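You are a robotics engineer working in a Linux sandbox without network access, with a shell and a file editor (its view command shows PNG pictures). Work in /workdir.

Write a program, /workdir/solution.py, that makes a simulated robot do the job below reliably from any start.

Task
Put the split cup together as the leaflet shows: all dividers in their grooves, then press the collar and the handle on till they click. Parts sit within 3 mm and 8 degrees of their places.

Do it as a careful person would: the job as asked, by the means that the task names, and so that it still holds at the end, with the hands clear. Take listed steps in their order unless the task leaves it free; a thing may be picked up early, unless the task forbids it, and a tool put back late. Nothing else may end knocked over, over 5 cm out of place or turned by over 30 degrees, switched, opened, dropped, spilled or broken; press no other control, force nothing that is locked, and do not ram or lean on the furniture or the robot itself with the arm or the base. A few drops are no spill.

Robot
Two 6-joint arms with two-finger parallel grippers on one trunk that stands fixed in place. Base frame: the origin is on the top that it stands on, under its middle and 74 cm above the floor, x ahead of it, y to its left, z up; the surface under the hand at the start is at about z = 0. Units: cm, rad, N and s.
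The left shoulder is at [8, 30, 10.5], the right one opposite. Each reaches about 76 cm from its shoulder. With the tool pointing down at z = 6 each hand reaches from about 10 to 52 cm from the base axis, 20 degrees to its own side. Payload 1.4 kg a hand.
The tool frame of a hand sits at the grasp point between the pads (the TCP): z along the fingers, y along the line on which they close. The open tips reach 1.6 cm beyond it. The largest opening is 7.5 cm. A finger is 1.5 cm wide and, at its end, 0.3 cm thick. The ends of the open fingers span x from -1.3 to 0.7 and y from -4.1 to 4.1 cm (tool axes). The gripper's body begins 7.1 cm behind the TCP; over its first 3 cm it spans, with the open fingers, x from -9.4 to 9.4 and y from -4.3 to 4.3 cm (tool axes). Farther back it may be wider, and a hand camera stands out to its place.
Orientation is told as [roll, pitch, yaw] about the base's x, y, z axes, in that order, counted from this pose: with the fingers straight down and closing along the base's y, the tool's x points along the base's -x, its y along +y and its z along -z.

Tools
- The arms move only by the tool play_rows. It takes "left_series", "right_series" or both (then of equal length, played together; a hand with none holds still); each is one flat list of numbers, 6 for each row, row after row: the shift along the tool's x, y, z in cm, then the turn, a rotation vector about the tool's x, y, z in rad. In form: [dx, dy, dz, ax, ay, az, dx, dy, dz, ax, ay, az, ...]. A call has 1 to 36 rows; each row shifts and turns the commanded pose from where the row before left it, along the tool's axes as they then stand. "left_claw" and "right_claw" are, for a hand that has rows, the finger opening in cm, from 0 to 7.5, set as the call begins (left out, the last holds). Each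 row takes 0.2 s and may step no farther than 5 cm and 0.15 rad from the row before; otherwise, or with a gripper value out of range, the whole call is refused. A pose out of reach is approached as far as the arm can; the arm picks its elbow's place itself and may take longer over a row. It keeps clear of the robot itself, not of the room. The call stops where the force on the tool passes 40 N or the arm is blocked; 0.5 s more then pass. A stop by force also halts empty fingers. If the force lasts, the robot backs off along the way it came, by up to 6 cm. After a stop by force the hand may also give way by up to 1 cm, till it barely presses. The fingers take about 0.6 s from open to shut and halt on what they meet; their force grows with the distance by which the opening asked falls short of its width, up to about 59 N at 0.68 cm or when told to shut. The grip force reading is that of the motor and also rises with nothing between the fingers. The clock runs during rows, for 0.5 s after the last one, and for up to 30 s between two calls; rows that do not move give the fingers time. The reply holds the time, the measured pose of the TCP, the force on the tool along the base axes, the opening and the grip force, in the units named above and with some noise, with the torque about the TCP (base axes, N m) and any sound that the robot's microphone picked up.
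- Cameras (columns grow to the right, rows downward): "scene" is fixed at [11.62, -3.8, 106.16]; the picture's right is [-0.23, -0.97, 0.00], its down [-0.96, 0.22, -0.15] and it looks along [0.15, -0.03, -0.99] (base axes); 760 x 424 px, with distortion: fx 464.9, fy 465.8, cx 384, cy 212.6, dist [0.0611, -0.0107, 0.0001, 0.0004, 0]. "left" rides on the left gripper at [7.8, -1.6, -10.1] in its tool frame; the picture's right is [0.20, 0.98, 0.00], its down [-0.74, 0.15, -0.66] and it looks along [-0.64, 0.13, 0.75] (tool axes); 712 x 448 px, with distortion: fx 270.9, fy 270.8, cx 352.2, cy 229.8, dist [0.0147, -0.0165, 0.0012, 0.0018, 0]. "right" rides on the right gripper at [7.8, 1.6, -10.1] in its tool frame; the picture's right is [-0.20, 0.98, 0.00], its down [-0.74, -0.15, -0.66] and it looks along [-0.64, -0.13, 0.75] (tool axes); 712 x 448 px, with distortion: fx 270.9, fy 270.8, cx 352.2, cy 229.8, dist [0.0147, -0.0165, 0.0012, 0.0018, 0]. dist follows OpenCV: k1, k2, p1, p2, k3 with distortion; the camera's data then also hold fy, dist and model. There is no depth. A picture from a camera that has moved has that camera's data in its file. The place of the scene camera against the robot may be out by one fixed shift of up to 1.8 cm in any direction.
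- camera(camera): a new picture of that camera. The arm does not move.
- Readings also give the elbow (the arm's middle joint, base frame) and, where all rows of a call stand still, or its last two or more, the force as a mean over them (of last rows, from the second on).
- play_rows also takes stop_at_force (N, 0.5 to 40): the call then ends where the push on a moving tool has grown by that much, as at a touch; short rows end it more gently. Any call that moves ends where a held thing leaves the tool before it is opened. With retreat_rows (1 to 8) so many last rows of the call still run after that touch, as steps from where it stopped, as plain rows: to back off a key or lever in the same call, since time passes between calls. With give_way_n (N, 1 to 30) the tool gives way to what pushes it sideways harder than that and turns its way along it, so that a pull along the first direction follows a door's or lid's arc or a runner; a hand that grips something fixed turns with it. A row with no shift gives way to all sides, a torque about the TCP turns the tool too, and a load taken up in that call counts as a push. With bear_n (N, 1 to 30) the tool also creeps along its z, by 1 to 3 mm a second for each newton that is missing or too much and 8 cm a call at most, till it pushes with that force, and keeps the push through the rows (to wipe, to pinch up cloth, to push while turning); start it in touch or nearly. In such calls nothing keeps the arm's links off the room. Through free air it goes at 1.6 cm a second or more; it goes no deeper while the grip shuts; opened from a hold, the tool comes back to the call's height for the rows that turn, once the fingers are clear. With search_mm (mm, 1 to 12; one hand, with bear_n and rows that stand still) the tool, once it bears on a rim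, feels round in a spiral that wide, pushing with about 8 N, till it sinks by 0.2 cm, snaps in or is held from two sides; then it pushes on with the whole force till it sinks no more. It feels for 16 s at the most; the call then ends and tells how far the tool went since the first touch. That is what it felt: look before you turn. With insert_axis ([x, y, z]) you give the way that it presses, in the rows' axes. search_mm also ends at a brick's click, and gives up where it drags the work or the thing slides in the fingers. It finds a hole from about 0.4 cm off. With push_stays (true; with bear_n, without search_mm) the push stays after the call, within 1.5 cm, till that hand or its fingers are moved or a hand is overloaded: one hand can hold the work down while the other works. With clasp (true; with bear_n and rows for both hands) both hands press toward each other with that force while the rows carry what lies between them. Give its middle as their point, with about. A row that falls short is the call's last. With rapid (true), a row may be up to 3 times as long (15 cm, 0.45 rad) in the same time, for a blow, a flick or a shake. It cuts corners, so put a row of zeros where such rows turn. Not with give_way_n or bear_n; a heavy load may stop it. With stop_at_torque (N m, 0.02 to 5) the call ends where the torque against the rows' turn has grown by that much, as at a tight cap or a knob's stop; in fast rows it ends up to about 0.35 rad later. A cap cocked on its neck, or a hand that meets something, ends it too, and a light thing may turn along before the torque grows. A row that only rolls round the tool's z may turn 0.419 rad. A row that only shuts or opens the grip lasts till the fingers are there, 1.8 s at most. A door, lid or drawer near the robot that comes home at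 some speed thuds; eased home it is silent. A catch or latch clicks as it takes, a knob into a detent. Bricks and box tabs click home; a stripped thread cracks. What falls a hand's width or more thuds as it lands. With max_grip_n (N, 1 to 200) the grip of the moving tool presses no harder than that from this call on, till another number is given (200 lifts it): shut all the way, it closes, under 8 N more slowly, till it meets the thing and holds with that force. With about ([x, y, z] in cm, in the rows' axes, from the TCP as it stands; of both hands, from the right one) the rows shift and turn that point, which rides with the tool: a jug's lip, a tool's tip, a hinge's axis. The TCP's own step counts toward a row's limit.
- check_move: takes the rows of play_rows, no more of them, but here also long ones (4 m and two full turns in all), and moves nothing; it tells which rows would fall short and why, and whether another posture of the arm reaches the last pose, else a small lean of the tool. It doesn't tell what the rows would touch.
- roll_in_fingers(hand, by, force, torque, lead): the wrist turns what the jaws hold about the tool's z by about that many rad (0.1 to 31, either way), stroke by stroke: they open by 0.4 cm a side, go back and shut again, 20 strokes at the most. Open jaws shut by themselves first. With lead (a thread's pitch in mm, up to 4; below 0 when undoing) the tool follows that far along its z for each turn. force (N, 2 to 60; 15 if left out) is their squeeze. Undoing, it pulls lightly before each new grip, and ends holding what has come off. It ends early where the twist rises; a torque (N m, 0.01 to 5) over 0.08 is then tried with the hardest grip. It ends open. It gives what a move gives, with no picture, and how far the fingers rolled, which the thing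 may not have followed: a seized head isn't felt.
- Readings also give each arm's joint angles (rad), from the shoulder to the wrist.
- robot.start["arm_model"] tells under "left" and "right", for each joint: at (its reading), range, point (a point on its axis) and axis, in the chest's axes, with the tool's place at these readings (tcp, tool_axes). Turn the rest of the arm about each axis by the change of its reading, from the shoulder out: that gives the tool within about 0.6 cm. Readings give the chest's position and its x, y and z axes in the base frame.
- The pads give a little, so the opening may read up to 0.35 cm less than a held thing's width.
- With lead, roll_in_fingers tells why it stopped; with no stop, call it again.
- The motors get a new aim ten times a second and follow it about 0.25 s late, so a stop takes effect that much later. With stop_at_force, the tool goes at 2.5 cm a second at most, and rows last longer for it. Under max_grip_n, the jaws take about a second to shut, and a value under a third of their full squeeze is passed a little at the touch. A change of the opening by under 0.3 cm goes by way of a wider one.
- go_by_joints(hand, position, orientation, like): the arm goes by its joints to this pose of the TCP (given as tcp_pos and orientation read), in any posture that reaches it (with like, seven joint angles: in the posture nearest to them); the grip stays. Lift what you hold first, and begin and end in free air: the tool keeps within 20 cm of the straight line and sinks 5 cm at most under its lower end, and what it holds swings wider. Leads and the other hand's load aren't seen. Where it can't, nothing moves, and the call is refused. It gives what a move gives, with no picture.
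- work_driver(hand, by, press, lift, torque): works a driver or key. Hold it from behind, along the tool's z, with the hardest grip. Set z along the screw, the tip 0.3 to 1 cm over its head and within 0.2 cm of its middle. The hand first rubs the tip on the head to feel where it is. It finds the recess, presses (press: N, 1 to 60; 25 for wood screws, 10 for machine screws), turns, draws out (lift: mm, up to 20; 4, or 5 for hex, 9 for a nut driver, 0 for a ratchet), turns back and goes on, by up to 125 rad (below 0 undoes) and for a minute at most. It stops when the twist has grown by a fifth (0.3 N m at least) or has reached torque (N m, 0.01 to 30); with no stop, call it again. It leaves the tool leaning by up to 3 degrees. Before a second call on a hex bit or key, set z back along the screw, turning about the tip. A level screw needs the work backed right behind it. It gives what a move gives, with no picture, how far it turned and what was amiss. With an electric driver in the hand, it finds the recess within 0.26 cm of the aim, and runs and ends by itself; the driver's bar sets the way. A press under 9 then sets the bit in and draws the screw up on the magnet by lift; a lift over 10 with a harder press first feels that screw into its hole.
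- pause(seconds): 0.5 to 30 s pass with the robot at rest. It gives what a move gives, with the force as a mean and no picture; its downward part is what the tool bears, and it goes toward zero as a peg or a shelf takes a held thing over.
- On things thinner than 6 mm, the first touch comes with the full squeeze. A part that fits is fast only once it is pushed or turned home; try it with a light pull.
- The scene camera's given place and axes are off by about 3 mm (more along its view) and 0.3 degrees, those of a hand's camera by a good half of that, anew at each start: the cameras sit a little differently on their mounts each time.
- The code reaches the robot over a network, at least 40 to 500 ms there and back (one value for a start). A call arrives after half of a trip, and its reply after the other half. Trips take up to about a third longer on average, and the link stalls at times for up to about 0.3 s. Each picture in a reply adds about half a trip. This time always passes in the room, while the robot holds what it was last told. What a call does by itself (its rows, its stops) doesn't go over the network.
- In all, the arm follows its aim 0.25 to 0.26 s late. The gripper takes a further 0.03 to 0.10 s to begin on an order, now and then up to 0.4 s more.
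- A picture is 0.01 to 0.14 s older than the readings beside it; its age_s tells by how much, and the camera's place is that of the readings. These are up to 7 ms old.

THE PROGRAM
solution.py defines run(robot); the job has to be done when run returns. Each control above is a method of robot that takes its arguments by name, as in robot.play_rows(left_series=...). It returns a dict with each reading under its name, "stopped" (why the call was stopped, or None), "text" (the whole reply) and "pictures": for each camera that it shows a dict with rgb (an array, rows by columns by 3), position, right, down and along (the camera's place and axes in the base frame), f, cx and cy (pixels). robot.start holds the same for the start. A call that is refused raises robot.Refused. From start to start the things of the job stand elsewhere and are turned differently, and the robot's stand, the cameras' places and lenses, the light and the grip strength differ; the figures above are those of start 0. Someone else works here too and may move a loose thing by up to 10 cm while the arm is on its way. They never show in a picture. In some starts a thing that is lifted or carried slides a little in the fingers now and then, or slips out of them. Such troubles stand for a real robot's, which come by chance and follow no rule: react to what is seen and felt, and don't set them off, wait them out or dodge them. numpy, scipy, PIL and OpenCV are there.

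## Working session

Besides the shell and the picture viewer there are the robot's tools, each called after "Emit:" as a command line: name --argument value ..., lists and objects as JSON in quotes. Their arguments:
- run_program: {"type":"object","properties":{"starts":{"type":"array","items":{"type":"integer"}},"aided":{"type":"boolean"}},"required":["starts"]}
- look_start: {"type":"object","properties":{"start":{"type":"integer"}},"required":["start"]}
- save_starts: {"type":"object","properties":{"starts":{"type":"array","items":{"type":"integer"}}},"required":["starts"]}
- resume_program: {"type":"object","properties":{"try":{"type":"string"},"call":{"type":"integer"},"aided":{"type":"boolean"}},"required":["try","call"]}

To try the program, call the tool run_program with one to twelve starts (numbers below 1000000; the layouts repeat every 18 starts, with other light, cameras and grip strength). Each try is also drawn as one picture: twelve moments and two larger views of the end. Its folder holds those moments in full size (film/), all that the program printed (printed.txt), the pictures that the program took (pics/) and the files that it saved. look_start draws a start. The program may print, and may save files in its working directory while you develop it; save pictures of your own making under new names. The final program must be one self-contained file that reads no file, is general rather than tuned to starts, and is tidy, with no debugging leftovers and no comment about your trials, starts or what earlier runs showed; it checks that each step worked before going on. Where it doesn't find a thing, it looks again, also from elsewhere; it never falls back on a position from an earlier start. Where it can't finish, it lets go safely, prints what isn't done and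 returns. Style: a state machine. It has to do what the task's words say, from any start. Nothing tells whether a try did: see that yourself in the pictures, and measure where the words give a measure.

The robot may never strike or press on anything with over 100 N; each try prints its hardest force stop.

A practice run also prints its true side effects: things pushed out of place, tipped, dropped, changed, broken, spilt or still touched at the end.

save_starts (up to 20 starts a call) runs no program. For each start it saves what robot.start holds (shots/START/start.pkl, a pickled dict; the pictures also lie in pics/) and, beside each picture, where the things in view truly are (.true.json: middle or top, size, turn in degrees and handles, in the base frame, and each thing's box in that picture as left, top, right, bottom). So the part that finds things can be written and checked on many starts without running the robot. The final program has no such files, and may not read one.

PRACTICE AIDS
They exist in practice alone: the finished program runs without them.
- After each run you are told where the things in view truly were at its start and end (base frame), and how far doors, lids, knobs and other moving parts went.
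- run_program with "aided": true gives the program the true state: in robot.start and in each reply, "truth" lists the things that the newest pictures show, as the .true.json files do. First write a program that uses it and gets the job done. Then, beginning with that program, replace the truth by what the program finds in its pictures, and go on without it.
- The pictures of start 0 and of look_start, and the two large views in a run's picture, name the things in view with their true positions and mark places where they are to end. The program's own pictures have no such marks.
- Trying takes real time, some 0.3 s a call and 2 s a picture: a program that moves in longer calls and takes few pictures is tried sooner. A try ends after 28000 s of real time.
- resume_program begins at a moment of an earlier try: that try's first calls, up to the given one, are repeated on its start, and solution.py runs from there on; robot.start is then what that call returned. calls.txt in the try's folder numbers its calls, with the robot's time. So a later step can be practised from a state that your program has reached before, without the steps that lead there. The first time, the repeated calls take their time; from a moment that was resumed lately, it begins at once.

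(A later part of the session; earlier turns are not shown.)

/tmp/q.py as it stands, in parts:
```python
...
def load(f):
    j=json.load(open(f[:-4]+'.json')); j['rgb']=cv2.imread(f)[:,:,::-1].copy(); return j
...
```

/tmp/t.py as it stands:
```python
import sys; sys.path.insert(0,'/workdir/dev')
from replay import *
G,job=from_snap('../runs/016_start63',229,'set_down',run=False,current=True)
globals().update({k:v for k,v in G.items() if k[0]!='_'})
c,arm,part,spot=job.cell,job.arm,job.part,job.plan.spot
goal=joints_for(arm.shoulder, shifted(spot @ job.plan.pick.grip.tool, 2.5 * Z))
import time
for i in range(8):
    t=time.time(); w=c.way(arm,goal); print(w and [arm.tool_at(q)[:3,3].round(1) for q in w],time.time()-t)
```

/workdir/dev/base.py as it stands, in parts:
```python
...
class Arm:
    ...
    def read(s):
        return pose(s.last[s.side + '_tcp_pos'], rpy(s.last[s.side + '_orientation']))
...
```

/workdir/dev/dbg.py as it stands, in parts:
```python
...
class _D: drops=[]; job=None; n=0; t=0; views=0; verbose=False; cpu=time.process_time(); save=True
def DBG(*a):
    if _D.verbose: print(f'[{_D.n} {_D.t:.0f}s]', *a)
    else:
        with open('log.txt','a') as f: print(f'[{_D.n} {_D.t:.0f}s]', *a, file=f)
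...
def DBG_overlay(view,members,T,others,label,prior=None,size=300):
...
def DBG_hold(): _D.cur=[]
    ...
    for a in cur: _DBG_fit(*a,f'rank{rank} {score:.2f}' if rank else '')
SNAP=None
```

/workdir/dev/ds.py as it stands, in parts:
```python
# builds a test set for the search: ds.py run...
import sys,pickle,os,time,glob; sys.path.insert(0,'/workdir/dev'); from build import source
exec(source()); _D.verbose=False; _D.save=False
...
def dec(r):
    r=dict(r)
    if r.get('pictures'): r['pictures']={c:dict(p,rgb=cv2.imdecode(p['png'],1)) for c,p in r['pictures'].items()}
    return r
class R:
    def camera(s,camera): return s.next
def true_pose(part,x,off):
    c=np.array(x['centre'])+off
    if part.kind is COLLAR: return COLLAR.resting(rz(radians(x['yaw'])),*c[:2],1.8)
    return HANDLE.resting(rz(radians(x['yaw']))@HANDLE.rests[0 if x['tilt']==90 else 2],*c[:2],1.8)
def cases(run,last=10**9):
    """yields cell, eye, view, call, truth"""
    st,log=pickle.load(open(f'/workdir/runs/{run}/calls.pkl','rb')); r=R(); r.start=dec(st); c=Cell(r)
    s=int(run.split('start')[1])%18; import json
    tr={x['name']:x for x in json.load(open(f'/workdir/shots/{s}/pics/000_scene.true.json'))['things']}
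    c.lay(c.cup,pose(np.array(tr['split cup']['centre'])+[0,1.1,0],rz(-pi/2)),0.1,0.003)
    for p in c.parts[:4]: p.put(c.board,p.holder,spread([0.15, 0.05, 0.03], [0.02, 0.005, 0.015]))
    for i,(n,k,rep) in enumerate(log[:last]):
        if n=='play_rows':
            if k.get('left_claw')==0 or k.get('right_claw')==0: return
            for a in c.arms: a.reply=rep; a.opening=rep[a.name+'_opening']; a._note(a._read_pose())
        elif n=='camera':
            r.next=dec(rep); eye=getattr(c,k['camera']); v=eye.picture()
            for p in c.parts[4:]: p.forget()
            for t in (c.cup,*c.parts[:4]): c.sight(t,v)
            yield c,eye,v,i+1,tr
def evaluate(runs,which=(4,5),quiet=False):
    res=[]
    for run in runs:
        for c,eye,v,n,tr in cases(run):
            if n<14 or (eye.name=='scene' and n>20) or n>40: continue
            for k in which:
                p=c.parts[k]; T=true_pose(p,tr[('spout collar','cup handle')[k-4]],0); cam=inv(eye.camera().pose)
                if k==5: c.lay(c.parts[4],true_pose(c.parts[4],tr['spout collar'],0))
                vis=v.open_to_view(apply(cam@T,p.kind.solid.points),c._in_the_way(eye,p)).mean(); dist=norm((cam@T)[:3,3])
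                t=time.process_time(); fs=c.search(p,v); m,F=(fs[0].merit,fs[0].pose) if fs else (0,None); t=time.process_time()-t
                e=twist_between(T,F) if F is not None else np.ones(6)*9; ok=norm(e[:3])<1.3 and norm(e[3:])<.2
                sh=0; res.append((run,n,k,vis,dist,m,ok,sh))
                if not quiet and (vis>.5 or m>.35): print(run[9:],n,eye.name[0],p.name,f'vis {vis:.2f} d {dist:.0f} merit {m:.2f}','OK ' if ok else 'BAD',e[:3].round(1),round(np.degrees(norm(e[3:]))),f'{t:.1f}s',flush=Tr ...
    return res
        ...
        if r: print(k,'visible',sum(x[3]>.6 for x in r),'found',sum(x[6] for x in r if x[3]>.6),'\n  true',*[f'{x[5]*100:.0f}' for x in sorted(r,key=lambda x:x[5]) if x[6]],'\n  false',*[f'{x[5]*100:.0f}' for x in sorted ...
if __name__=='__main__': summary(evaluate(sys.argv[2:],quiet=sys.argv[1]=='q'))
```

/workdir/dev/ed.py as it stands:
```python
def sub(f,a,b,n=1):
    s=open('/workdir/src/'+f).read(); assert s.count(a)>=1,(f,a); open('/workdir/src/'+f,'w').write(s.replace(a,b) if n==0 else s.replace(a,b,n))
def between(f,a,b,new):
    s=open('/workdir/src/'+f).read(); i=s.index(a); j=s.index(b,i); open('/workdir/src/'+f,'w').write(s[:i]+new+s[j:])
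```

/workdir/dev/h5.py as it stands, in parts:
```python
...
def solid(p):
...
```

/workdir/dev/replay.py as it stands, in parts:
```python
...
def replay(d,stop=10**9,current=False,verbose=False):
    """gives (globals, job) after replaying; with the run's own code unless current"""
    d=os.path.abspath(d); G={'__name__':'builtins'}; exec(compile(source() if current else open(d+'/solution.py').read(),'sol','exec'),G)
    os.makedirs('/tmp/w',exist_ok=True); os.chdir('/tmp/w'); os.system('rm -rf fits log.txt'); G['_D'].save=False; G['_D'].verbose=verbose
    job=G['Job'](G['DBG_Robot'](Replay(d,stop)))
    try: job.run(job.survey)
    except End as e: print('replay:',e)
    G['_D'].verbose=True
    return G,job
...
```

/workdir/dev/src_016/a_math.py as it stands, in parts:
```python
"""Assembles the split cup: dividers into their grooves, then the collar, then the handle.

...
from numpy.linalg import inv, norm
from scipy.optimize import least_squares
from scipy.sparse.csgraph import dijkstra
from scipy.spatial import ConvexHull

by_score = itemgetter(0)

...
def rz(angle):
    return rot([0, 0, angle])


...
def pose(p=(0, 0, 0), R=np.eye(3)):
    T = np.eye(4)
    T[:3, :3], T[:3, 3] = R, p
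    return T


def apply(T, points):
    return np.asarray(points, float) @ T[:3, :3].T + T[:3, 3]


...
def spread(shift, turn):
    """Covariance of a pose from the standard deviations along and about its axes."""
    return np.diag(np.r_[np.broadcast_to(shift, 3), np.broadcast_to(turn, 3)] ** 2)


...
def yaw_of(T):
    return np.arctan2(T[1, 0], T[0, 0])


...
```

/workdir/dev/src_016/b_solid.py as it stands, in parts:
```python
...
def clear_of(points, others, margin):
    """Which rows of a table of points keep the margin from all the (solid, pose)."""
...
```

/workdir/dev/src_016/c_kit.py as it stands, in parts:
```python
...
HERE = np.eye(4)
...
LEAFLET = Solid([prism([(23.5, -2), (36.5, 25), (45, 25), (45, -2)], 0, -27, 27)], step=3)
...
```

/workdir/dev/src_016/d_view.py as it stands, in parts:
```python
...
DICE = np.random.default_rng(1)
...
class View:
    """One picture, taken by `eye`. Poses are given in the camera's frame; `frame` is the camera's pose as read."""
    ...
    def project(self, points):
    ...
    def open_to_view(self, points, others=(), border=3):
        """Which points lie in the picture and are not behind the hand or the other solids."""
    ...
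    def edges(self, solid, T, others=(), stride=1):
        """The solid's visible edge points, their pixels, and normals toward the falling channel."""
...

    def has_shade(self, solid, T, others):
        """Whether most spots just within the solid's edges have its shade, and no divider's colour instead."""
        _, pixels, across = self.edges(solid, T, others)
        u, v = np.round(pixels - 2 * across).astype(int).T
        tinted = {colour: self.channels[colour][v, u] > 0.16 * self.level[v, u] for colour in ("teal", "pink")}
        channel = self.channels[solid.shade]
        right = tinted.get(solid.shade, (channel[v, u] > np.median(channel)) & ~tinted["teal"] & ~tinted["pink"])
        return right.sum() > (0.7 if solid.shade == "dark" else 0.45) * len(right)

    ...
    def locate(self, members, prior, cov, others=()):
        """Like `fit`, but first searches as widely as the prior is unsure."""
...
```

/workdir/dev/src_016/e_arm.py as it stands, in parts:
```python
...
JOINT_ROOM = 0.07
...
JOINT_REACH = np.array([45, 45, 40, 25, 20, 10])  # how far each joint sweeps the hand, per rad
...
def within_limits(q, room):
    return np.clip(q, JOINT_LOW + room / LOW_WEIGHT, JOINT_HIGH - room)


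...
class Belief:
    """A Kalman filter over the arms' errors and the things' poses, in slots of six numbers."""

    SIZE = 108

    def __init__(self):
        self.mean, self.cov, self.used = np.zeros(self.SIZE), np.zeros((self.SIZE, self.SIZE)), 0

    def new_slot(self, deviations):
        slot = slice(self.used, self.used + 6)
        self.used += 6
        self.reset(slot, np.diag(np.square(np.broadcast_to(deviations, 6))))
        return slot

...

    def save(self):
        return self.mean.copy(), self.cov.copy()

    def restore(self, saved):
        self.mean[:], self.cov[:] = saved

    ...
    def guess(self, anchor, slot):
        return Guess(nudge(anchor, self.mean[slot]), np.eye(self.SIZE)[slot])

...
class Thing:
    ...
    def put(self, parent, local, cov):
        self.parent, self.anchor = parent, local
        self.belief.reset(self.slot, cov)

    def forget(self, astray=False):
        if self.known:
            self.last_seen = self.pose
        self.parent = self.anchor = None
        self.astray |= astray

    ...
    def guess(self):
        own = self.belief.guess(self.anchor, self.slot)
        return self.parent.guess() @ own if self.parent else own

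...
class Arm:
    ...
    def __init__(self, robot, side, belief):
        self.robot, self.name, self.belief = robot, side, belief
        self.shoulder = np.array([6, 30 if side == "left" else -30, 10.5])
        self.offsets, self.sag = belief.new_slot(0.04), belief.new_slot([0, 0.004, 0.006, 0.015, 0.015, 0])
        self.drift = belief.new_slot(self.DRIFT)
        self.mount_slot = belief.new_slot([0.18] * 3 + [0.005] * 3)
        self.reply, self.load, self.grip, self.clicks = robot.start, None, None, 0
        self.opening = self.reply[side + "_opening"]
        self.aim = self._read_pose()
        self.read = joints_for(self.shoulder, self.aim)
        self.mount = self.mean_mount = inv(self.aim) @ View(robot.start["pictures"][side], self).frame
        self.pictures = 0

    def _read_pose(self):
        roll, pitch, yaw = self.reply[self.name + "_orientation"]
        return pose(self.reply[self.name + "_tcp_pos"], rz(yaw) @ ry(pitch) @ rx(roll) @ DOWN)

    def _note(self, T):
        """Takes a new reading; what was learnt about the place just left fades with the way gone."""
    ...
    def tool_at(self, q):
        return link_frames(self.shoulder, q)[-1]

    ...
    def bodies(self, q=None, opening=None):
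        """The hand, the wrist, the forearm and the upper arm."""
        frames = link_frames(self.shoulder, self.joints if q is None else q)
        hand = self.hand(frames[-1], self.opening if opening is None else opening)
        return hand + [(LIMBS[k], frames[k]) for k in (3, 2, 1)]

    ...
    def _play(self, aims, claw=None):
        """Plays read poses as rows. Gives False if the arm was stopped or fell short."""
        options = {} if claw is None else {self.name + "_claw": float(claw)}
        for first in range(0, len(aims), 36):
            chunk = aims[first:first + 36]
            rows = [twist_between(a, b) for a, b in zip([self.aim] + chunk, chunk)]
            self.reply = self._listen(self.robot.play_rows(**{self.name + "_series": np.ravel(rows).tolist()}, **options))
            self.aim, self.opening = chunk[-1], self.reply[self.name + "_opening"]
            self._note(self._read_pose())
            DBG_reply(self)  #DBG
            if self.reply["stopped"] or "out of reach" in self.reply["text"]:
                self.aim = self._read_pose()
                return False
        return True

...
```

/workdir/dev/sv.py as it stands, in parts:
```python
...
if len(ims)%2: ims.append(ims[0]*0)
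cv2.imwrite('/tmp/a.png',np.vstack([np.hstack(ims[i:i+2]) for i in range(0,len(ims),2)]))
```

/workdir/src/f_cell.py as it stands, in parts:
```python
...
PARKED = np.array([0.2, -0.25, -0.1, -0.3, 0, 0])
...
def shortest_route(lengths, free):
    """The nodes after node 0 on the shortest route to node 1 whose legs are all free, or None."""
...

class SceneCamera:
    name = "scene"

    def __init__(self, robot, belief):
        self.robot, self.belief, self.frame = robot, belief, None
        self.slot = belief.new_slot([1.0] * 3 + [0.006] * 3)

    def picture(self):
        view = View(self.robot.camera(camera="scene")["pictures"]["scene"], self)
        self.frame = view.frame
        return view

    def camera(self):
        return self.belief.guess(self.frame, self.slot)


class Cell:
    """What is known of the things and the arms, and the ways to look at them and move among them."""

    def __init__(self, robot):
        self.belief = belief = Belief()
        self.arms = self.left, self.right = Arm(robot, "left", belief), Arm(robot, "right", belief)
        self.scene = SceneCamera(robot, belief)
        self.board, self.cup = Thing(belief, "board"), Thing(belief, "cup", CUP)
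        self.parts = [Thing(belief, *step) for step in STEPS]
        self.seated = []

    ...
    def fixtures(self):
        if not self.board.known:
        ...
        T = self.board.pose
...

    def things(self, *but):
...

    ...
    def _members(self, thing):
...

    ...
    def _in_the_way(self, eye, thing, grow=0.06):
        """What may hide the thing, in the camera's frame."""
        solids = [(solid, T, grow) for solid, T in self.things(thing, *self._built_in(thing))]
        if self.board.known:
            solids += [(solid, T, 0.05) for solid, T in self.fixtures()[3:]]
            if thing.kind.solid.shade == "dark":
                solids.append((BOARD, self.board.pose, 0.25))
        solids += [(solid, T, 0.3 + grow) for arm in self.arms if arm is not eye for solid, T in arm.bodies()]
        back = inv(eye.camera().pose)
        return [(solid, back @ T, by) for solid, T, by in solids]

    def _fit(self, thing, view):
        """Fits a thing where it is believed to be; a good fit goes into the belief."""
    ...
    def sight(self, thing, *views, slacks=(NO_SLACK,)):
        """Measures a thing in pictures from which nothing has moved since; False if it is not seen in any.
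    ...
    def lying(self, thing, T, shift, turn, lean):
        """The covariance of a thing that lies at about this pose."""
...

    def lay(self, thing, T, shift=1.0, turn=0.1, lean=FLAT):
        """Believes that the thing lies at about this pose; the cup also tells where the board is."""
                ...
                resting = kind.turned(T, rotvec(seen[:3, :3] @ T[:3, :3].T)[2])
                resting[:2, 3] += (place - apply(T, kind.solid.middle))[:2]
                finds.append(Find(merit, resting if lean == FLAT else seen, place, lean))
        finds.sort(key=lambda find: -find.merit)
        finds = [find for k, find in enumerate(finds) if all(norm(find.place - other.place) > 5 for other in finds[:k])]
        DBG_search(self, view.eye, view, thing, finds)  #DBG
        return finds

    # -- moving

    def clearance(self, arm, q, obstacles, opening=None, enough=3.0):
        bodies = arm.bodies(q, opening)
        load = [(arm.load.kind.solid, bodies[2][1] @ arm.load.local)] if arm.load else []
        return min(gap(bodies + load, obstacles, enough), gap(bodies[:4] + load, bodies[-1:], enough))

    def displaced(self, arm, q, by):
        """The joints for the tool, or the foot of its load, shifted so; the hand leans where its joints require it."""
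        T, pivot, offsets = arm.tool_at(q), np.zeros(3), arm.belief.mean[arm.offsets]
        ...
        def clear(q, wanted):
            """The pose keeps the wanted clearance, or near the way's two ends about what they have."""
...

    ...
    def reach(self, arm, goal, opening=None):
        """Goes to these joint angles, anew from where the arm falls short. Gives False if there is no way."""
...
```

```bash
cd /workdir/dev; cat > /tmp/m.py <<'E'
import sys; sys.path.insert(0,'/workdir/dev'); sys.argv=sys.argv[:1]
from ds import *
tiles=[]
for run in ['016_start55','016_start59','016_start60','016_start61','016_start62','016_start64','016_start65','015_start52','015_start56','015_start57']:
    for c,eye,v,n,tr in cases(run):
        if n<20 or n>32 or eye.name=='scene': continue
        cam=inv(eye.camera().pose); out=[]
        val=-v.channels['dark']
        xs,ys=np.meshgrid(np.arange(-34,35,2.),np.arange(-9,22,2.)); pts=apply(cam@c.board.pose,np.c_[xs.ravel(),ys.ravel(),0*xs.ravel()])
        pts=pts[v.open_to_view(pts)]; u,w=v.project(pts).round().astype(int).T; ref=np.median(val[w,u])
        for k in (4,5):
            p=c.parts[k]; T=true_pose(p,tr[('spout collar','cup handle')[k-4]],0)
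            if norm((cam@T)[:3,3])>27: continue
            f=v.locate([(p.kind.solid,HERE)],cam@T,c.lying(p,T,.4,.05,.02),c._in_the_way(eye,p))
            if f.merit<.5: continue
            _,px,ac=v.edges(p.kind.solid,f.pose,c._in_the_way(eye,p))
            a=val[tuple(np.round(px-2.5*ac).astype(int).T[::-1])]/ref; b=val[tuple(np.clip(np.round(px+4*ac).astype(int),0,v.size-1).T[::-1])]/ref
            print(run,n,p.name,'ref %.0f med %.0f'%(ref,np.median(val)),'in',np.percentile(a,[10,50,90,97]).round(2),'out',np.percentile(b,[10,25,50]).round(2))
        if n in (21,22) and len(tiles)<6:
            s=np.clip((0.72-val/ref)/0.15,0,1); im=v.rgb[:,:,::-1].copy(); im[...,2]=np.maximum(im[...,2],255*s); tiles.append(cv2.resize(im[::-1,::-1],(534,336)))
cv2.imwrite('/tmp/a.png',np.vstack([np.hstack(tiles[j:j+3]) for j in (0,3)]))
E
python3 /tmp/m.py
```

```text
016_start55 21 collar ref 71 med 68 in [0.11 0.37 0.62 0.72] out [0.14 0.37 0.58]
016_start55 23 collar ref 68 med 68 in [0.19 0.31 0.43 0.46] out [0.28 0.39 0.49]
016_start55 27 handle ref 95 med 96 in [0.31 0.4  0.51 0.58] out [0.37 0.41 0.48]
016_start55 29 handle ref 94 med 101 in [0.31 0.37 0.52 0.56] out [0.36 0.39 0.47]
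016_start59 21 handle ref 106 med 104 in [0.22 0.38 0.53 0.79] out [0.39 0.5  0.77]
016_start59 23 handle ref 87 med 89 in [0.2  0.24 0.39 0.6 ] out [0.37 0.38 0.53]
016_start59 27 handle ref 95 med 95 in [0.13 0.35 0.43 0.53] out [0.36 0.39 0.46]
016_start59 29 handle ref 111 med 120 in [0.34 0.39 0.43 0.56] out [0.39 0.4  0.5 ]
016_start60 21 collar ref 114 med 107 in [0.15 0.39 0.59 0.71] out [0.18 0.4  0.59]
016_start60 23 collar ref 107 med 111 in [0.22 0.39 0.5  0.64] out [0.38 0.42 0.63]
016_start60 25 collar ref 108 med 107 in [0.21 0.4  0.54 0.72] out [0.25 0.4  0.49]
016_start60 31 handle ref 113 med 111 in [0.19 0.41 0.58 0.64] out [0.46 0.51 0.64]
016_start61 21 collar ref 71 med 67 in [0.1  0.33 0.68 0.76] out [0.32 0.41 0.59]
016_start61 23 collar ref 78 med 82 in [0.21 0.35 0.44 0.47] out [0.23 0.36 0.54]
016_start61 27 handle ref 80 med 89 in [0.13 0.31 0.4  0.48] out [0.31 0.36 0.48]
016_start61 29 handle ref 78 med 78 in [0.23 0.36 0.4  0.56] out [0.37 0.38 0.51]
016_start61 32 handle ref 80 med 105 in [0.11 0.29 0.4  0.41] out [0.22 0.35 0.4 ]
016_start62 21 collar ref 82 med 78 in [0.19 0.39 0.69 0.81] out [0.27 0.44 0.65]
016_start62 23 collar ref 83 med 85 in [0.19 0.4  0.48 0.59] out [0.31 0.4  0.47]
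016_start62 27 handle ref 89 med 90 in [0.13 0.42 0.7  0.75] out [0.36 0.44 0.53]
016_start62 29 handle ref 78 med 83 in [0.17 0.37 0.45 0.48] out [0.34 0.42 0.6 ]
016_start64 23 collar ref 88 med 90 in [0.25 0.37 0.58 0.69] out [0.18 0.38 0.45]
016_start64 29 handle ref 87 med 82 in [0.08 0.29 0.36 0.45] out [0.22 0.29 0.41]
016_start64 31 handle ref 64 med 72 in [0.2  0.39 0.47 0.51] out [0.37 0.42 0.47]
016_start65 21 collar ref 88 med 87 in [0.14 0.31 0.6  0.67] out [0.09 0.35 0.53]
016_start65 23 collar ref 77 med 79 in [0.17 0.35 0.47 0.56] out [0.31 0.39 0.45]
016_start65 27 handle ref 78 med 69 in [0.18 0.4  0.62 0.67] out [0.4  0.44 0.5 ]
016_start65 29 handle ref 82 med 85 in [0.24 0.38 0.44 0.53] out [0.39 0.41 0.49]
016_start65 31 collar ref 79 med 78 in [0.32 0.41 1.45 1.51] out [0.35 0.4  0.46]
016_start65 31 handle ref 79 med 78 in [0.32 0.39 0.57 0.77] out [0.38 0.42 0.49]
015_start52 21 collar ref 110 med 103 in [0.15 0.4  0.55 0.6 ] out [0.22 0.36 0.49]
015_start52 23 collar ref 102 med 107 in [0.25 0.39 0.5  0.58] out [0.31 0.38 0.46]
015_start52 27 handle ref 90 med 88 in [0.17 0.4  0.57 0.61] out [0.46 0.5  0.57]
015_start52 29 handle ref 93 med 97 in [0.26 0.35 0.42 0.56] out [0.35 0.38 0.46]
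015_start52 31 handle ref 107 med 134 in [0.21 0.39 0.53 0.74] out [0.38 0.4  0.51]
015_start56 21 collar ref 97 med 101 in [0.16 0.38 0.54 0.64] out [0.38 0.41 0.54]
015_start56 21 handle ref 97 med 101 in [0.14 0.45 0.76 0.79] out [0.48 0.65 0.73]
015_start56 23 collar ref 92 med 99 in [0.21 0.4  0.55 0.67] out [0.28 0.39 0.45]
015_start56 27 collar ref 94 med 96 in [0.12 0.37 0.43 0.53] out [0.33 0.41 0.52]
015_start56 27 handle ref 94 med 96 in [0.15 0.41 0.55 0.62] out [0.22 0.41 0.5 ]
015_start56 29 collar ref 78 med 83 in [0.17 0.38 0.53 0.76] out [0.27 0.37 0.44]
015_start56 29 handle ref 78 med 83 in [0.15 0.38 0.56 0.68] out [0.18 0.32 0.42]
015_start57 27 handle ref 102 med 95 in [0.1  0.3  0.39 0.43] out [0.15 0.31 0.37]
015_start57 29 handle ref 81 med 82 in [0.31 0.4  0.51 0.62] out [0.38 0.42 0.53]
```

View /tmp/a.png

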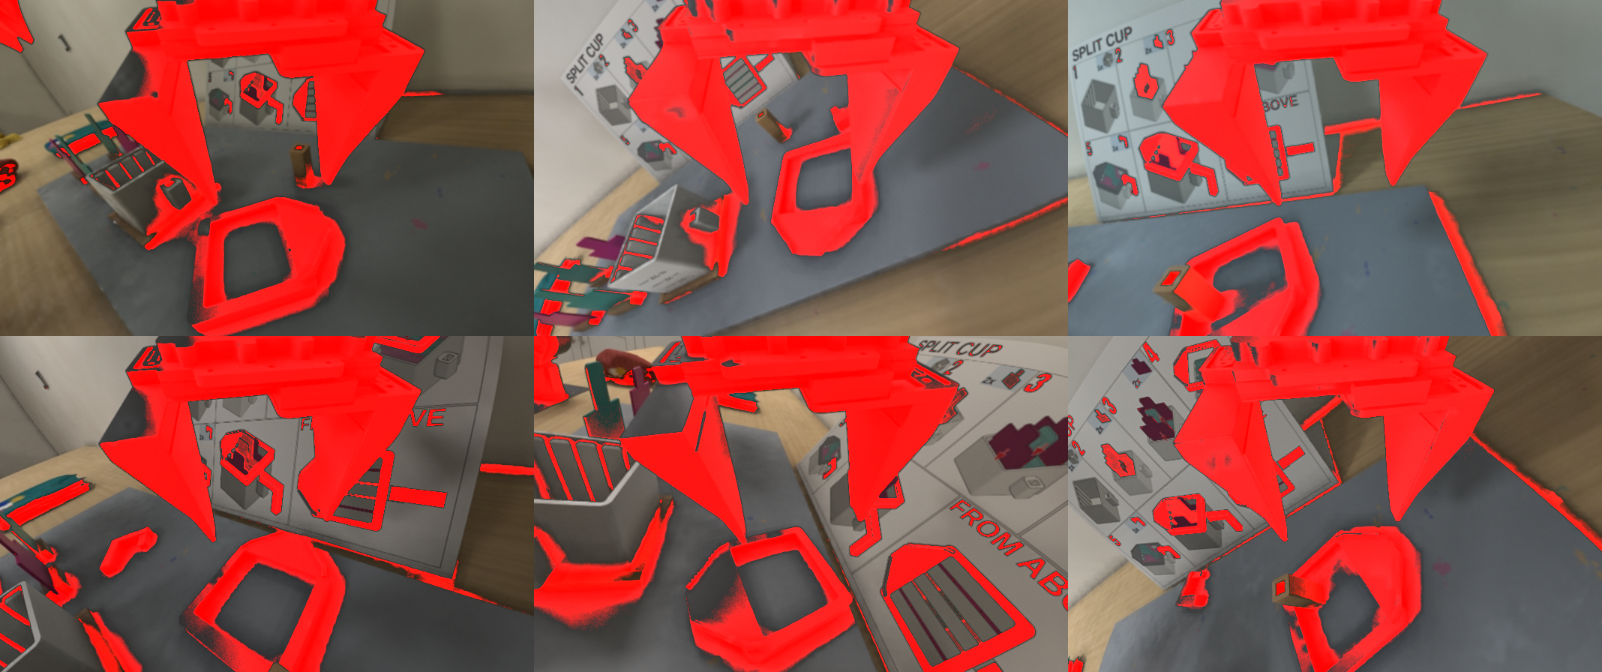

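```bash
cd /workdir/dev; cp src_016/f_cell.py ../src/f_cell.py; python3 - <<'E'
from ed import *
between('f_cell.py','        def clear(q, wanted):','    def reach(self, arm','''        def clear(q, wanted, share):
            """The pose keeps the wanted clearance, or near the way's two ends a share of what they have."""
            tip = arm.tool_at(q)[:3, 3]
            need = min(wanted, *(min(room - 0.15, share * room) + 0.3 * max(norm((tip - at)[:2]), norm(tip - at) - 5)
                                 for at, room in ends))
            return need <= -0.3 or self.clearance(arm, q, obstacles, opening, need + 0.01) >= need

        def free(a, b, *terms):
            count = int(np.abs(b - a) @ JOINT_REACH / 2.5) + 2
            return all(clear(a + (b - a) * k / count, *terms) for k in sorted(range(1, count), key=lambda k: -(k & -k)))

        if free(start, goal, 2.5, 1.0):
            return [goal]
        stops = [self.displaced(arm, q, distance * direction) for q in (start, goal)
                 for direction in (Z, -arm.tool_at(q)[:3, 2]) for distance in (2, 4.5, 7.5, 11)]
        for more, *terms in ((8, 2.5, 1.0), (12, 1.0, 1.0), (30, 1.0, 0.4)):
            for _ in range(more):
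                middle = start + (goal - start) * DICE.uniform()
                middle[1:4] += (PARKED - middle)[1:4] * DICE.uniform(0.3, 1)
                stops.append(within_limits(middle + DICE.normal(0, 0.01 * more + 0.1, 6), JOINT_ROOM))
            nodes = np.array([start, goal] + [q for q in stops if clear(q, *terms)])
            route = shortest_route(norm((nodes[:, None] - nodes) * JOINT_REACH, axis=2) + 2,
                                   lambda a, b: free(nodes[a], nodes[b], *terms))
            if route:
                return list(nodes[route])
        return None

''')
E
python3 /tmp/t.py
```

```text
[array([19.6, 10.1, 25. ]), array([ 33.3, -22.6,   6.1])] 11.472514152526855
None 26.223737955093384
[array([16. , 19. , 25.1]), array([ 33.3, -22.6,  10.6]), array([ 33.3, -22.6,   6.1])] 11.956632852554321
[array([20.7, 10.6, 13.9]), array([26.8, -5.2, 27. ]), array([ 33.3, -22.6,   6.1])] 18.7365300655365
[array([23.4, 15.1, 28. ]), array([ 33.3, -22.6,   6.1])] 12.040300846099854
[array([18.2,  9.6, 14.7]), array([24.7, -8.4, 14.8]), array([ 33.3, -22.6,   6.1])] 11.092746019363403
None 25.375283241271973
[array([21.9, 10.7,  7.5]), array([25.7, 15.4, 22.5]), array([34.3, -3.9, 19.3]), array([ 33.3, -22.6,   6.1])] 12.846514463424683
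```

```bash
cd /workdir/dev; python3 - <<'E'
from ed import *
sub('f_cell.py','for distance in (2, 4.5, 7.5, 11)]','for distance in (2, 4.5, 7.5, 11, 16)]')
E
python3 /tmp/t.py
```

```text
[array([19.6, 10.1, 25. ]), array([ 33.3, -22.6,   6.1])] 16.558888912200928
[array([21.7, 10.2, 21.2]), array([35.9, -9.8, 14.6]), array([ 33.3, -22.6,   6.1])] 18.105501174926758
[array([21.7, 10.2, 21.2]), array([ 33.3, -22.6,   8.1]), array([ 33.3, -22.6,   6.1])] 16.86321258544922
[array([21.7, 10.2, 21.2]), array([ 33.3, -22.6,   8.1]), array([ 33.3, -22.6,   6.1])] 17.916648149490356
[array([23.4, 15.1, 28. ]), array([ 33.3, -22.6,   6.1])] 11.760732173919678
[array([18.2,  9.6, 14.7]), array([24.7, -8.4, 14.8]), array([ 33.3, -22.6,   6.1])] 9.441732168197632
[array([21.7, 10.2, 21.2]), array([38.3, -3.5, 19.3]), array([ 33.3, -22.6,   6.1])] 14.971238613128662
[array([21.9, 10.7,  7.5]), array([25.7, 15.4, 22.5]), array([34.3, -3.9, 19.3]), array([ 33.3, -22.6,   6.1])] 10.846817016601562
```

```bash
cd /workdir/dev; python3 - <<'E'
from ed import *
sub('a_math.py','from scipy.optimize import least_squares\n','from scipy.ndimage import gaussian_filter, maximum_filter\nfrom scipy.optimize import least_squares\n')
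sub('a_math.py','from scipy.spatial import ConvexHull\n','from scipy.spatial import ConvexHull\nfrom scipy.spatial.transform import Rotation\n')
sub('e_arm.py','    SIZE = 108\n','    SIZE = 132\n')
sub('e_arm.py','''    def save(self):
''','''    def copy(self, guess, slot):
        """Lets the slot stand for the guess, as it is now."""
        shared = guess.jacobian @ self.cov
        self.mean[slot], self.cov[slot], self.cov[:, slot] = 0, shared, shared.T
        self.cov[slot, slot] = shared @ guess.jacobian.T

    def save(self):
''')
between('f_cell.py','class SceneCamera:','class Cell:','''class Standpoint:
    """A camera's pose that stays: it stands in for a hand's camera when a picture is kept while the arm moves on."""
    name = "kept"

    def __init__(self, belief):
        self.belief, self.frame = belief, None
        self.slot = belief.new_slot([1.0] * 3 + [0.006] * 3)

    def keep(self, view):
        camera = view.eye.camera()
        self.belief.copy(camera, self.slot)
        self.frame, view.eye = camera.pose, self
        return view

    def camera(self):
        return self.belief.guess(self.frame, self.slot)


class SceneCamera(Standpoint):
    name = "scene"

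    def __init__(self, robot, belief):
        super().__init__(belief)
        self.robot = robot

    def picture(self):
        view = View(self.robot.camera(camera=self.name)["pictures"][self.name], self)
        self.frame = view.frame
        return view


class Haze:
    """A grid of values around a place that tell how well the pictures agree that a part's shade is there."""

    STEP = 0.4

    def __init__(self, place):
        self.origin = np.r_[place[:2] - 14, -self.STEP]
        self.points = self.origin + self.STEP * np.moveaxis(np.indices((70, 70, 50)), 0, -1)
        self.values = np.zeros(self.points.shape[:3])

    def _mean(self, values, points):
        cells = np.clip(np.round((points - self.origin) / self.STEP).astype(int), 0, np.array(values.shape) - 1)
        return values[tuple(np.moveaxis(cells, -1, 0))].mean(-1)

    def score(self, solid, T):
        return self._mean(self.values, apply(T, solid.probes))

    def poses(self, solid):
        """Poses in which the solid lies within high values, the best first: random ones that have climbed uphill."""
        probes = DICE.permutation(solid.probes - solid.middle)[:90]
        weights = np.maximum(self.values.ravel(), 0) ** 3 + 1e-12
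        turns = Rotation.from_quat(DICE.normal(size=(40000, 4))).as_matrix()
        middles = DICE.choice(self.points.reshape(-1, 3), len(turns), p=weights / weights.sum())
        middles -= np.einsum("nij,nj->ni", turns, DICE.choice(probes, len(turns)))
        for blur, keep, strides in ((2.0, 1500, [1.0] * 12), (1.0, 500, [0.6] * 30), (0.6, 200, [0.3] * 40 + [0.15] * 30)):
            values = gaussian_filter(maximum_filter(self.values, int(1.5 * blur) | 1), blur)
            scores = self._mean(values, probes @ turns.transpose(0, 2, 1) + middles[:, None])
            turns, middles, scores = (each[np.argsort(-scores)[:keep]] for each in (turns, middles, scores))
            for stride in strides:
                moved = middles + DICE.normal(0, 0.6 * stride, (keep, 3))
                turned = turns @ Rotation.from_rotvec(DICE.normal(0, stride / solid.radius, (keep, 3))).as_matrix()
                new = self._mean(values, probes @ turned.transpose(0, 2, 1) + moved[:, None])
                better = new > scores
                turns[better], middles[better], scores[better] = turned[better], moved[better], new[better]
        return [pose(middles[k] - turns[k] @ solid.middle, turns[k]) for k in np.argsort(-scores)]


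''')
sub('f_cell.py','''        self.scene = SceneCamera(robot, belief)
''','''        self.scene, self.standpoints = SceneCamera(robot, belief), [Standpoint(belief) for _ in range(5)]
''')
sub('f_cell.py','''        solids += [(solid, T, 0.3 + grow) for arm in self.arms if arm is not eye for solid, T in arm.bodies()]
''','''        if eye not in self.standpoints:
            solids += [(solid, T, 0.3 + grow) for arm in self.arms if arm is not eye for solid, T in arm.bodies()]
''')
sub('f_cell.py','''    # -- moving
''','''    def _haze(self, part, views, place):
        """Each picture votes for the spots that show the part's shade, unless a known thing has it, and against others."""
        haze, shade = Haze(place), part.kind.solid.shade
        for view in views:
            back, others = inv(view.eye.camera().pose), self._in_the_way(view.eye, part, 0.15)
            alike = [(solid, T, 0.3) for solid, T, _ in others if solid.shade == shade or solid is LEAFLET]
            shaded = cv2.dilate(view.shaded(shade), np.ones((5, 5)))
            for values, points in zip(haze.values, apply(back, haze.points)):
                votes = 3 * cv2.remap(shaded, view.project(points).astype(np.float32), None, cv2.INTER_LINEAR) - 2
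                votes[votes > 0] *= 0.2 + 0.8 * view.open_to_view(9 * points[votes > 0], alike)
                values += votes * view.open_to_view(points.reshape(-1, 3), others).reshape(votes.shape) / len(views)
        for values, points in zip(haze.values, haze.points):
            values.flat[~clear_of(points.reshape(-1, 1, 3), self.things() + self.fixtures(), -0.1)] = -1
        haze.values = np.maximum(haze.values, -1)
        return haze

    def trace(self, part, views, place):
        """Searches kept pictures for a part that may lie any way near this place; True if it is found."""
        part.forget()
        kind, haze, before, tried, best = part.kind, self._haze(part, views, place), self.belief.save(), [], (0, None)
        for T in haze.poses(kind.solid):
            if len(tried) < 12 and not any(kind.alike(T, other, 0.8, 0.25) for other in tried):
                tried.append(T)
                for shift, turn in ((0.3, 0.08), (0.15, 0.03)):
                    part.put(self.board, inv(self.board.pose) @ T, self.lying(part, T, shift, turn, turn))
                    DBG_hold()  #DBG
                    good, merits, counts = zip(*(self._fit(part, view) for view in views))
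                    T = part.pose
                    self.belief.restore(before)
                merit = np.dot(merits, counts) / (sum(counts) + 20)
                DBG_trace(part, tried[-1], T, haze, merit, merits, counts)  #DBG
                if sum(good) >= 2:
                    best = max(best, (merit + 0.5 * haze.score(kind.solid, T), T), key=by_score)
        part.parent = part.anchor = None
        return best

    # -- moving
''')
sub('d_view.py','''    def has_shade(self, solid, T, others):''','''    def shaded(self, shade):
        """How surely each pixel has this shade, from 0 to 1."""
        teal, pink = (np.clip(self.channels[colour] / self.level / 0.08 - 1.5, 0, 1) for colour in ("teal", "pink"))
        if shade != "dark":
            return teal if shade == "teal" else pink
        return np.clip((0.8 - self.channels[shade] / np.median(self.channels[shade])) / 0.2, 0, 1) * (1 - np.maximum(teal, pink))

    def has_shade(self, solid, T, others):''')
s=open('dbg.py').read()
if 'DBG_trace' not in s:
    s=s.replace('SNAP=None','''def DBG_trace(part,T0,T,haze,merit,merits,counts):
    s=part.kind.solid; _D.traced.append((merit,haze.score(s,T),T,_D.cur)); _D.cur=None
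    DBG(f'   trace {merit:.2f} haze {haze.score(s,T0):.2f}>{haze.score(s,T):.2f}',apply(T,s.middle).round(1),'up',T[2,:3],'yaw',round(np.degrees(yaw_of(T))),np.array(merits),counts)
_D.traced=[]
SNAP=None''')
    open('dbg.py','w').write(s)
E
cat > tt.py <<'E'
# trace test: tt.py run part_index "seated indices" x,y calls...
import sys; sys.path.insert(0,'/workdir/dev')
import ds; from ds import *
import json
def setup(run,seated,calls,standing=None):
    st,log=pickle.load(open(glob.glob(f'/workdir/runs/{run}*/calls.pkl')[0],'rb')); r=R(); r.start=dec(st); c=Cell(r)
    s=int(run.split('start')[1])%18
    tr={x['name']:x for x in json.load(open(f'/workdir/shots/{s}/pics/000_scene.true.json'))['things']}
    c.lay(c.cup,pose(np.array(tr['split cup']['centre'])+[0,1.1,0],rz(-pi/2)),0.1,0.003)
    for p in c.parts[:4]: p.put(c.board,p.holder,spread([0.15, 0.05, 0.03], [0.02, 0.005, 0.015]))
    views=[]; free=iter(c.standpoints)
    for i,(n,k,rep) in enumerate(log[:max(calls)],1):
        if n=='play_rows':
            for a in c.arms: a.reply=rep; a.opening=rep[a.name+'_opening']; a._note(a._read_pose())
        elif n=='camera' and (i<19 or i in calls):
            if i==min(calls):
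                for j,p in enumerate(c.parts):
                    if j in seated: p.put(c.cup,p.seat,spread(0.03,0.005)); c.seated.append(p)
                    elif j<4 and j==len(seated): p.forget()
            r.next=dec(rep); eye=getattr(c,k['camera']); v=eye.picture(); ok=c.sight(c.cup,v)
            if i<19:
                for t in c.parts[:4]: c.sight(t,v)
            else: views.append(next(free).keep(v))
    return c,views,tr
def show(c,part,views,Ts):
    os.makedirs('/tmp/w',exist_ok=True); os.chdir('/tmp/w'); os.system('rm -rf fits')
    for T in Ts:
        for v in views: DBG_overlay(v,c._members(part),inv(v.eye.camera().pose)@T,c._in_the_way(v.eye,part),'')
    os.system(f'python3 /workdir/dev/fits.py /tmp/w 0 9999 {len(views)} 260')
if __name__=='__main__':
    run,k,n=sys.argv[1],int(sys.argv[2]),int(sys.argv[3]); place=np.array([*map(float,sys.argv[4].split(',')),5]); calls=list(map(int,sys.argv[5:]))
    c,views,tr=setup(run,range(n),calls); _D.verbose=True; part=c.parts[k]
    t=time.process_time(); best=c.trace(part,views,place); print(best if best is None or best is True or best is False else best[0],time.process_time()-t)
    show(c,part,views,[x[2] for x in sorted(_D.traced,key=lambda x:-x[0]-.5*x[1])[:2]])
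E
python3 tt.py 016_start66 2 2 32,2 162 164 166 169
```

```text
Traceback (most recent call last):
  File "/workdir/dev/tt.py", line 32, in <module>
    c,views,tr=setup(run,range(n),calls); _D.verbose=True; part=c.parts[k]
                                          ^^
NameError: name '_D' is not defined
```

```bash
cd /workdir/dev; sed -i 's/^import json$/import json; _D=ds._D/' tt.py; python3 tt.py 016_start66 2 2 32,2 162 164 166 169
```

```text
8
[0 0s]    trace 0.77 haze 0.68>0.75 [32.   1.7 10.8] up [-0.71  0.06  0.7 ] yaw -86 [0.87 0.83 0.84 0.7 ] (97, 72, 77, 67)
[0 0s]    trace 0.31 haze 0.59>0.46 [32.1  2.1  9.2] up [-0.33 -0.05  0.94] yaw 90 [0.13 0.83 0.07 0.34] (70, 57, 50, 78)
[0 0s]    trace 0.32 haze 0.59>0.55 [32.1  1.9  9.7] up [ 0.01 -0.05  1.  ] yaw 91 [0.16 0.85 0.06 0.34] (77, 61, 54, 70)
[0 0s]    trace 0.26 haze 0.58>0.38 [32.2  1.6  8.4] up [-0.27 -0.05  0.96] yaw 90 [0.04 0.81 0.03 0.29] (68, 52, 49, 72)
[0 0s]    trace 0.27 haze 0.60>0.50 [31.8  1.6  9.7] up [-0.65 -0.06  0.75] yaw 85 [0.55 0.23 0.15 0.18] (79, 59, 67, 74)
[0 0s]    trace 0.41 haze 0.64>0.53 [32.1  2.1  9.5] up [ 0.99  0.05 -0.12] yaw 112 [0.19 0.88 0.2  0.42] (78, 78, 62, 71)
[0 0s]    trace 0.24 haze 0.56>0.39 [32.3  1.5  7.7] up [-0.03 -0.08  1.  ] yaw 92 [0.05 0.83 0.02 0.26] (66, 48, 50, 67)
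[0 0s]    trace 0.33 haze 0.52>0.51 [32.1  2.2  8.8] up [0.02 0.05 1.  ] yaw -90 [0.18 0.86 0.07 0.28] (75, 65, 54, 59)
[0 0s]    trace 0.40 haze 0.62>0.58 [32.1  2.2  9.6] up [0.99 0.05 0.14] yaw -107 [0.23 0.88 0.15 0.44] (88, 78, 71, 68)
[0 0s]    trace 0.25 haze 0.53>0.32 [32.2  1.9  8.2] up [-0.52 -0.08  0.85] yaw 89 [0.09 0.77 0.01 0.27] (62, 47, 47, 72)
[0 0s]    trace 0.29 haze 0.61>0.51 [31.9  1.5 10.6] up [-0.61 -0.06  0.79] yaw 85 [0.51 0.38 0.13 0.2 ] (78, 58, 65, 77)
[0 0s]    trace 0.31 haze 0.54>0.45 [32.1  1.1  9.5] up [0.88 0.05 0.47] yaw -95 [0.14 0.82 0.14 0.32] (79, 65, 78, 64)
1.1385353018690731 30.21388135
```

View /tmp/a.png

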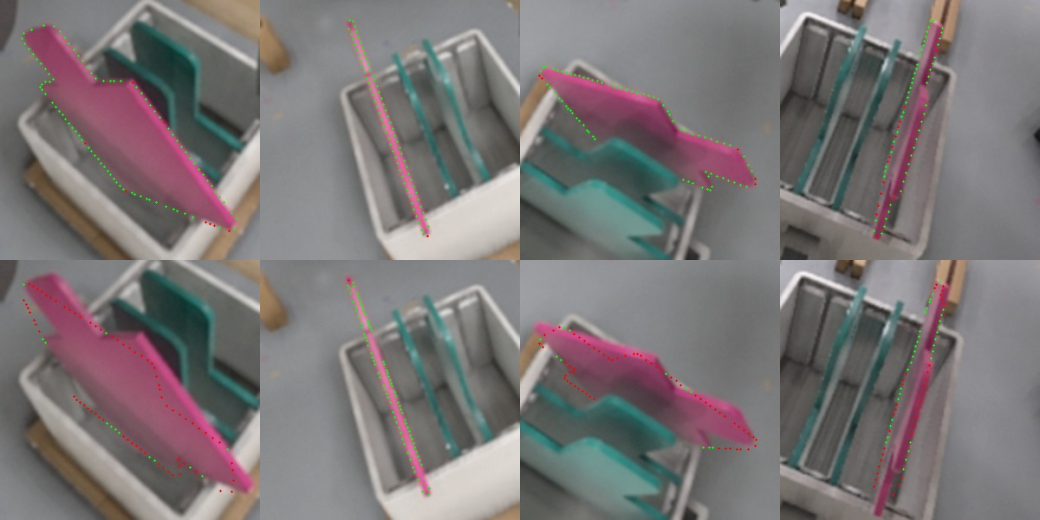

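```bash
cd /workdir/dev; export OMP_NUM_THREADS=1 OPENBLAS_NUM_THREADS=1; python3 -m cProfile -s cumtime tt.py 016_start66 2 2 32,2 162 164 166 169 | grep -E "cumtime|_haze|poses|_fit|hides|clear_of|locate|slide|_mean|open_to_view|project" | head -20
```

```text
   ncalls  tottime  percall  cumtime  percall filename:lineno(function)
      135    0.017    0.000   43.998    0.326 <string>:1271(_fit)
      135    0.057    0.000   43.424    0.322 <string>:718(locate)
     3468    2.163    0.001   22.199    0.006 <string>:578(open_to_view)
    52972    8.615    0.000   17.864    0.000 <string>:302(hides)
     1135    0.333    0.000   14.260    0.013 <string>:699(slide)
        1    0.060    0.060    7.026    7.026 <string>:1399(_haze)
    22775    2.863    0.000    4.412    0.000 <string>:564(project)
        1    0.650    0.650    1.404    1.404 <string>:1185(poses)
       70    0.130    0.002    0.989    0.014 <string>:334(clear_of)
      154    0.339    0.002    0.708    0.005 <string>:1178(_mean)
     3315    0.057    0.000    0.181    0.000 _methods.py:117(_mean)
     1429    0.001    0.000    0.001    0.000 fromnumeric.py:3730(_mean_dispatcher)
        1    0.000    0.000    0.001    0.001 projections.py:1(<module>)
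      656    0.000    0.000    0.000    0.000 {built-in method _thread.allocate_lock}
        1    0.000    0.000    0.000    0.000 __init__.py:921(locate_file)
```

```bash
cd /workdir/dev; cat > tb.py <<'E'
import sys; sys.path.insert(0,'/workdir/dev')
from tt import *; import tt; _D=tt._D
for run in sys.argv[1:]:
    sel={4:[],5:[]}
    for c,eye,v,n,tr in cases(run,42):
        if n<14 or eye.name=='scene': continue
        for k in (4,5):
            p=c.parts[k]; T=true_pose(p,tr[('spout collar','cup handle')[k-4]],0); cam=inv(eye.camera().pose)
            vis=v.open_to_view(apply(cam@T,p.kind.solid.points),c._in_the_way(eye,p)).mean(); d=norm((cam@T)[:3,3]); at=eye.camera().pose[:3,3]
            if vis>.4 and n>=19 and all(norm(at-o[2])>3 for o in sel[k]): sel[k].append((d,n,at))
    for k in (4,5):
        calls=sorted(n for d,n,_ in sorted(sel[k],key=lambda x:x[0])[:4])
        if len(calls)<2: continue
        c,views,tr=setup(run,[],calls); p=c.parts[k]; T=true_pose(p,tr[('spout collar','cup handle')[k-4]],0)
        c.parts[0].put(c.board,c.parts[0].holder,spread(.05,.01))
        o=c.parts[9-k]; c.lay(o,true_pose(o,tr[('spout collar','cup handle')[5-k]],0))
        _D.traced=[]; _D.verbose=False; os.makedirs('/tmp/w',exist_ok=True); os.chdir('/tmp/w'); t=time.process_time(); c.trace(p,views,T[:3,3]+[3,-2,0]); t=time.process_time()-t
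        res=[(m,h,p.kind.alike(T,F,.7,.15),i) for i,(m,h,F,_) in enumerate(_D.traced)]
        f=lambda rs:' '.join(f'{m:.2f}/{h:.2f}#{i}' for m,h,_,i in sorted(rs,key=lambda x:-x[0]-.5*x[1])[:3])
        print(run,p.name,len(calls),'TRUE',f([r for r in res if r[2]]),'| FALSE',f([r for r in res if not r[2]]),f'{t:.0f}s',flush=True)
E
export OMP_NUM_THREADS=1 OPENBLAS_NUM_THREADS=1; (timeout 560 python3 tb.py 016_start55 016_start58 016_start59 016_start60 016_start61 > /tmp/o1 2>&1 & timeout 560 python3 tb.py 016_start62 016_start63 016_start64 016_start65 016_start66 > /tmp/o2 2>&1; wait); cat /tmp/o1 /tmp/o2
```

```text
016_start55 collar 2 TRUE 0.59/0.53#1 | FALSE 0.40/0.76#0 0.32/0.45#5 0.34/0.35#9 31s
016_start55 handle 3 TRUE 0.73/0.46#1 0.73/0.44#0 | FALSE 0.50/0.63#2 0.41/0.58#3 0.35/0.49#8 28s
016_start58 collar 2 TRUE  | FALSE 0.70/0.65#0 0.53/0.79#5 0.50/0.45#9 31s
016_start58 handle 3 TRUE  | FALSE 0.26/0.35#8 0.25/0.38#0 0.27/0.29#5 26s
016_start59 handle 3 TRUE  | FALSE 0.30/0.78#2 0.26/0.85#0 0.24/0.80#1 22s
016_start60 collar 3 TRUE 0.59/0.51#2 0.59/0.47#10 | FALSE 0.59/0.39#7 0.38/0.50#3 0.35/0.50#4 36s
016_start60 handle 3 TRUE 0.64/0.48#0 0.62/0.44#1 | FALSE 0.40/0.40#4 0.29/0.47#3 0.31/0.37#11 18s
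016_start61 collar 4 TRUE 0.70/0.15#11 | FALSE 0.42/0.46#2 0.44/0.35#7 0.45/0.16#1 44s
016_start61 handle 4 TRUE 0.76/0.39#1 0.76/0.36#0 0.75/0.37#2 | FALSE 0.35/0.43#9 0.31/0.49#11 0.28/0.53#7 22s
016_start62 collar 3 TRUE 0.66/0.21#3 | FALSE 0.41/0.49#0 0.43/0.35#4 0.38/0.39#2 43s
016_start62 handle 2 TRUE  | FALSE 0.40/0.53#7 0.30/0.72#9 0.24/0.73#6 20s
016_start63 collar 2 TRUE 0.59/0.41#1 | FALSE 0.35/0.74#0 0.27/0.64#3 0.29/0.56#6 30s
016_start63 handle 3 TRUE 0.59/0.49#2 0.60/0.40#0 | FALSE 0.34/0.64#4 0.36/0.51#7 0.25/0.59#11 23s
016_start64 collar 3 TRUE 0.56/0.21#1 | FALSE 0.49/0.61#2 0.49/0.56#0 0.44/0.38#3 29s
016_start64 handle 4 TRUE 0.73/0.17#0 | FALSE 0.35/0.19#10 0.32/0.22#11 0.29/0.27#7 25s
016_start65 collar 2 TRUE 0.58/0.60#2 0.59/0.33#9 | FALSE 0.49/0.77#0 0.32/0.60#3 0.31/0.62#5 27s
016_start65 handle 4 TRUE 0.69/0.39#2 0.70/0.35#0 0.60/0.28#1 | FALSE 0.48/0.14#4 0.46/0.17#3 0.31/0.41#8 29s
016_start66 handle 3 TRUE 0.63/0.32#1 0.63/0.29#0 | FALSE 0.40/0.48#4 0.34/0.50#2 0.39/0.39#5 22s
```

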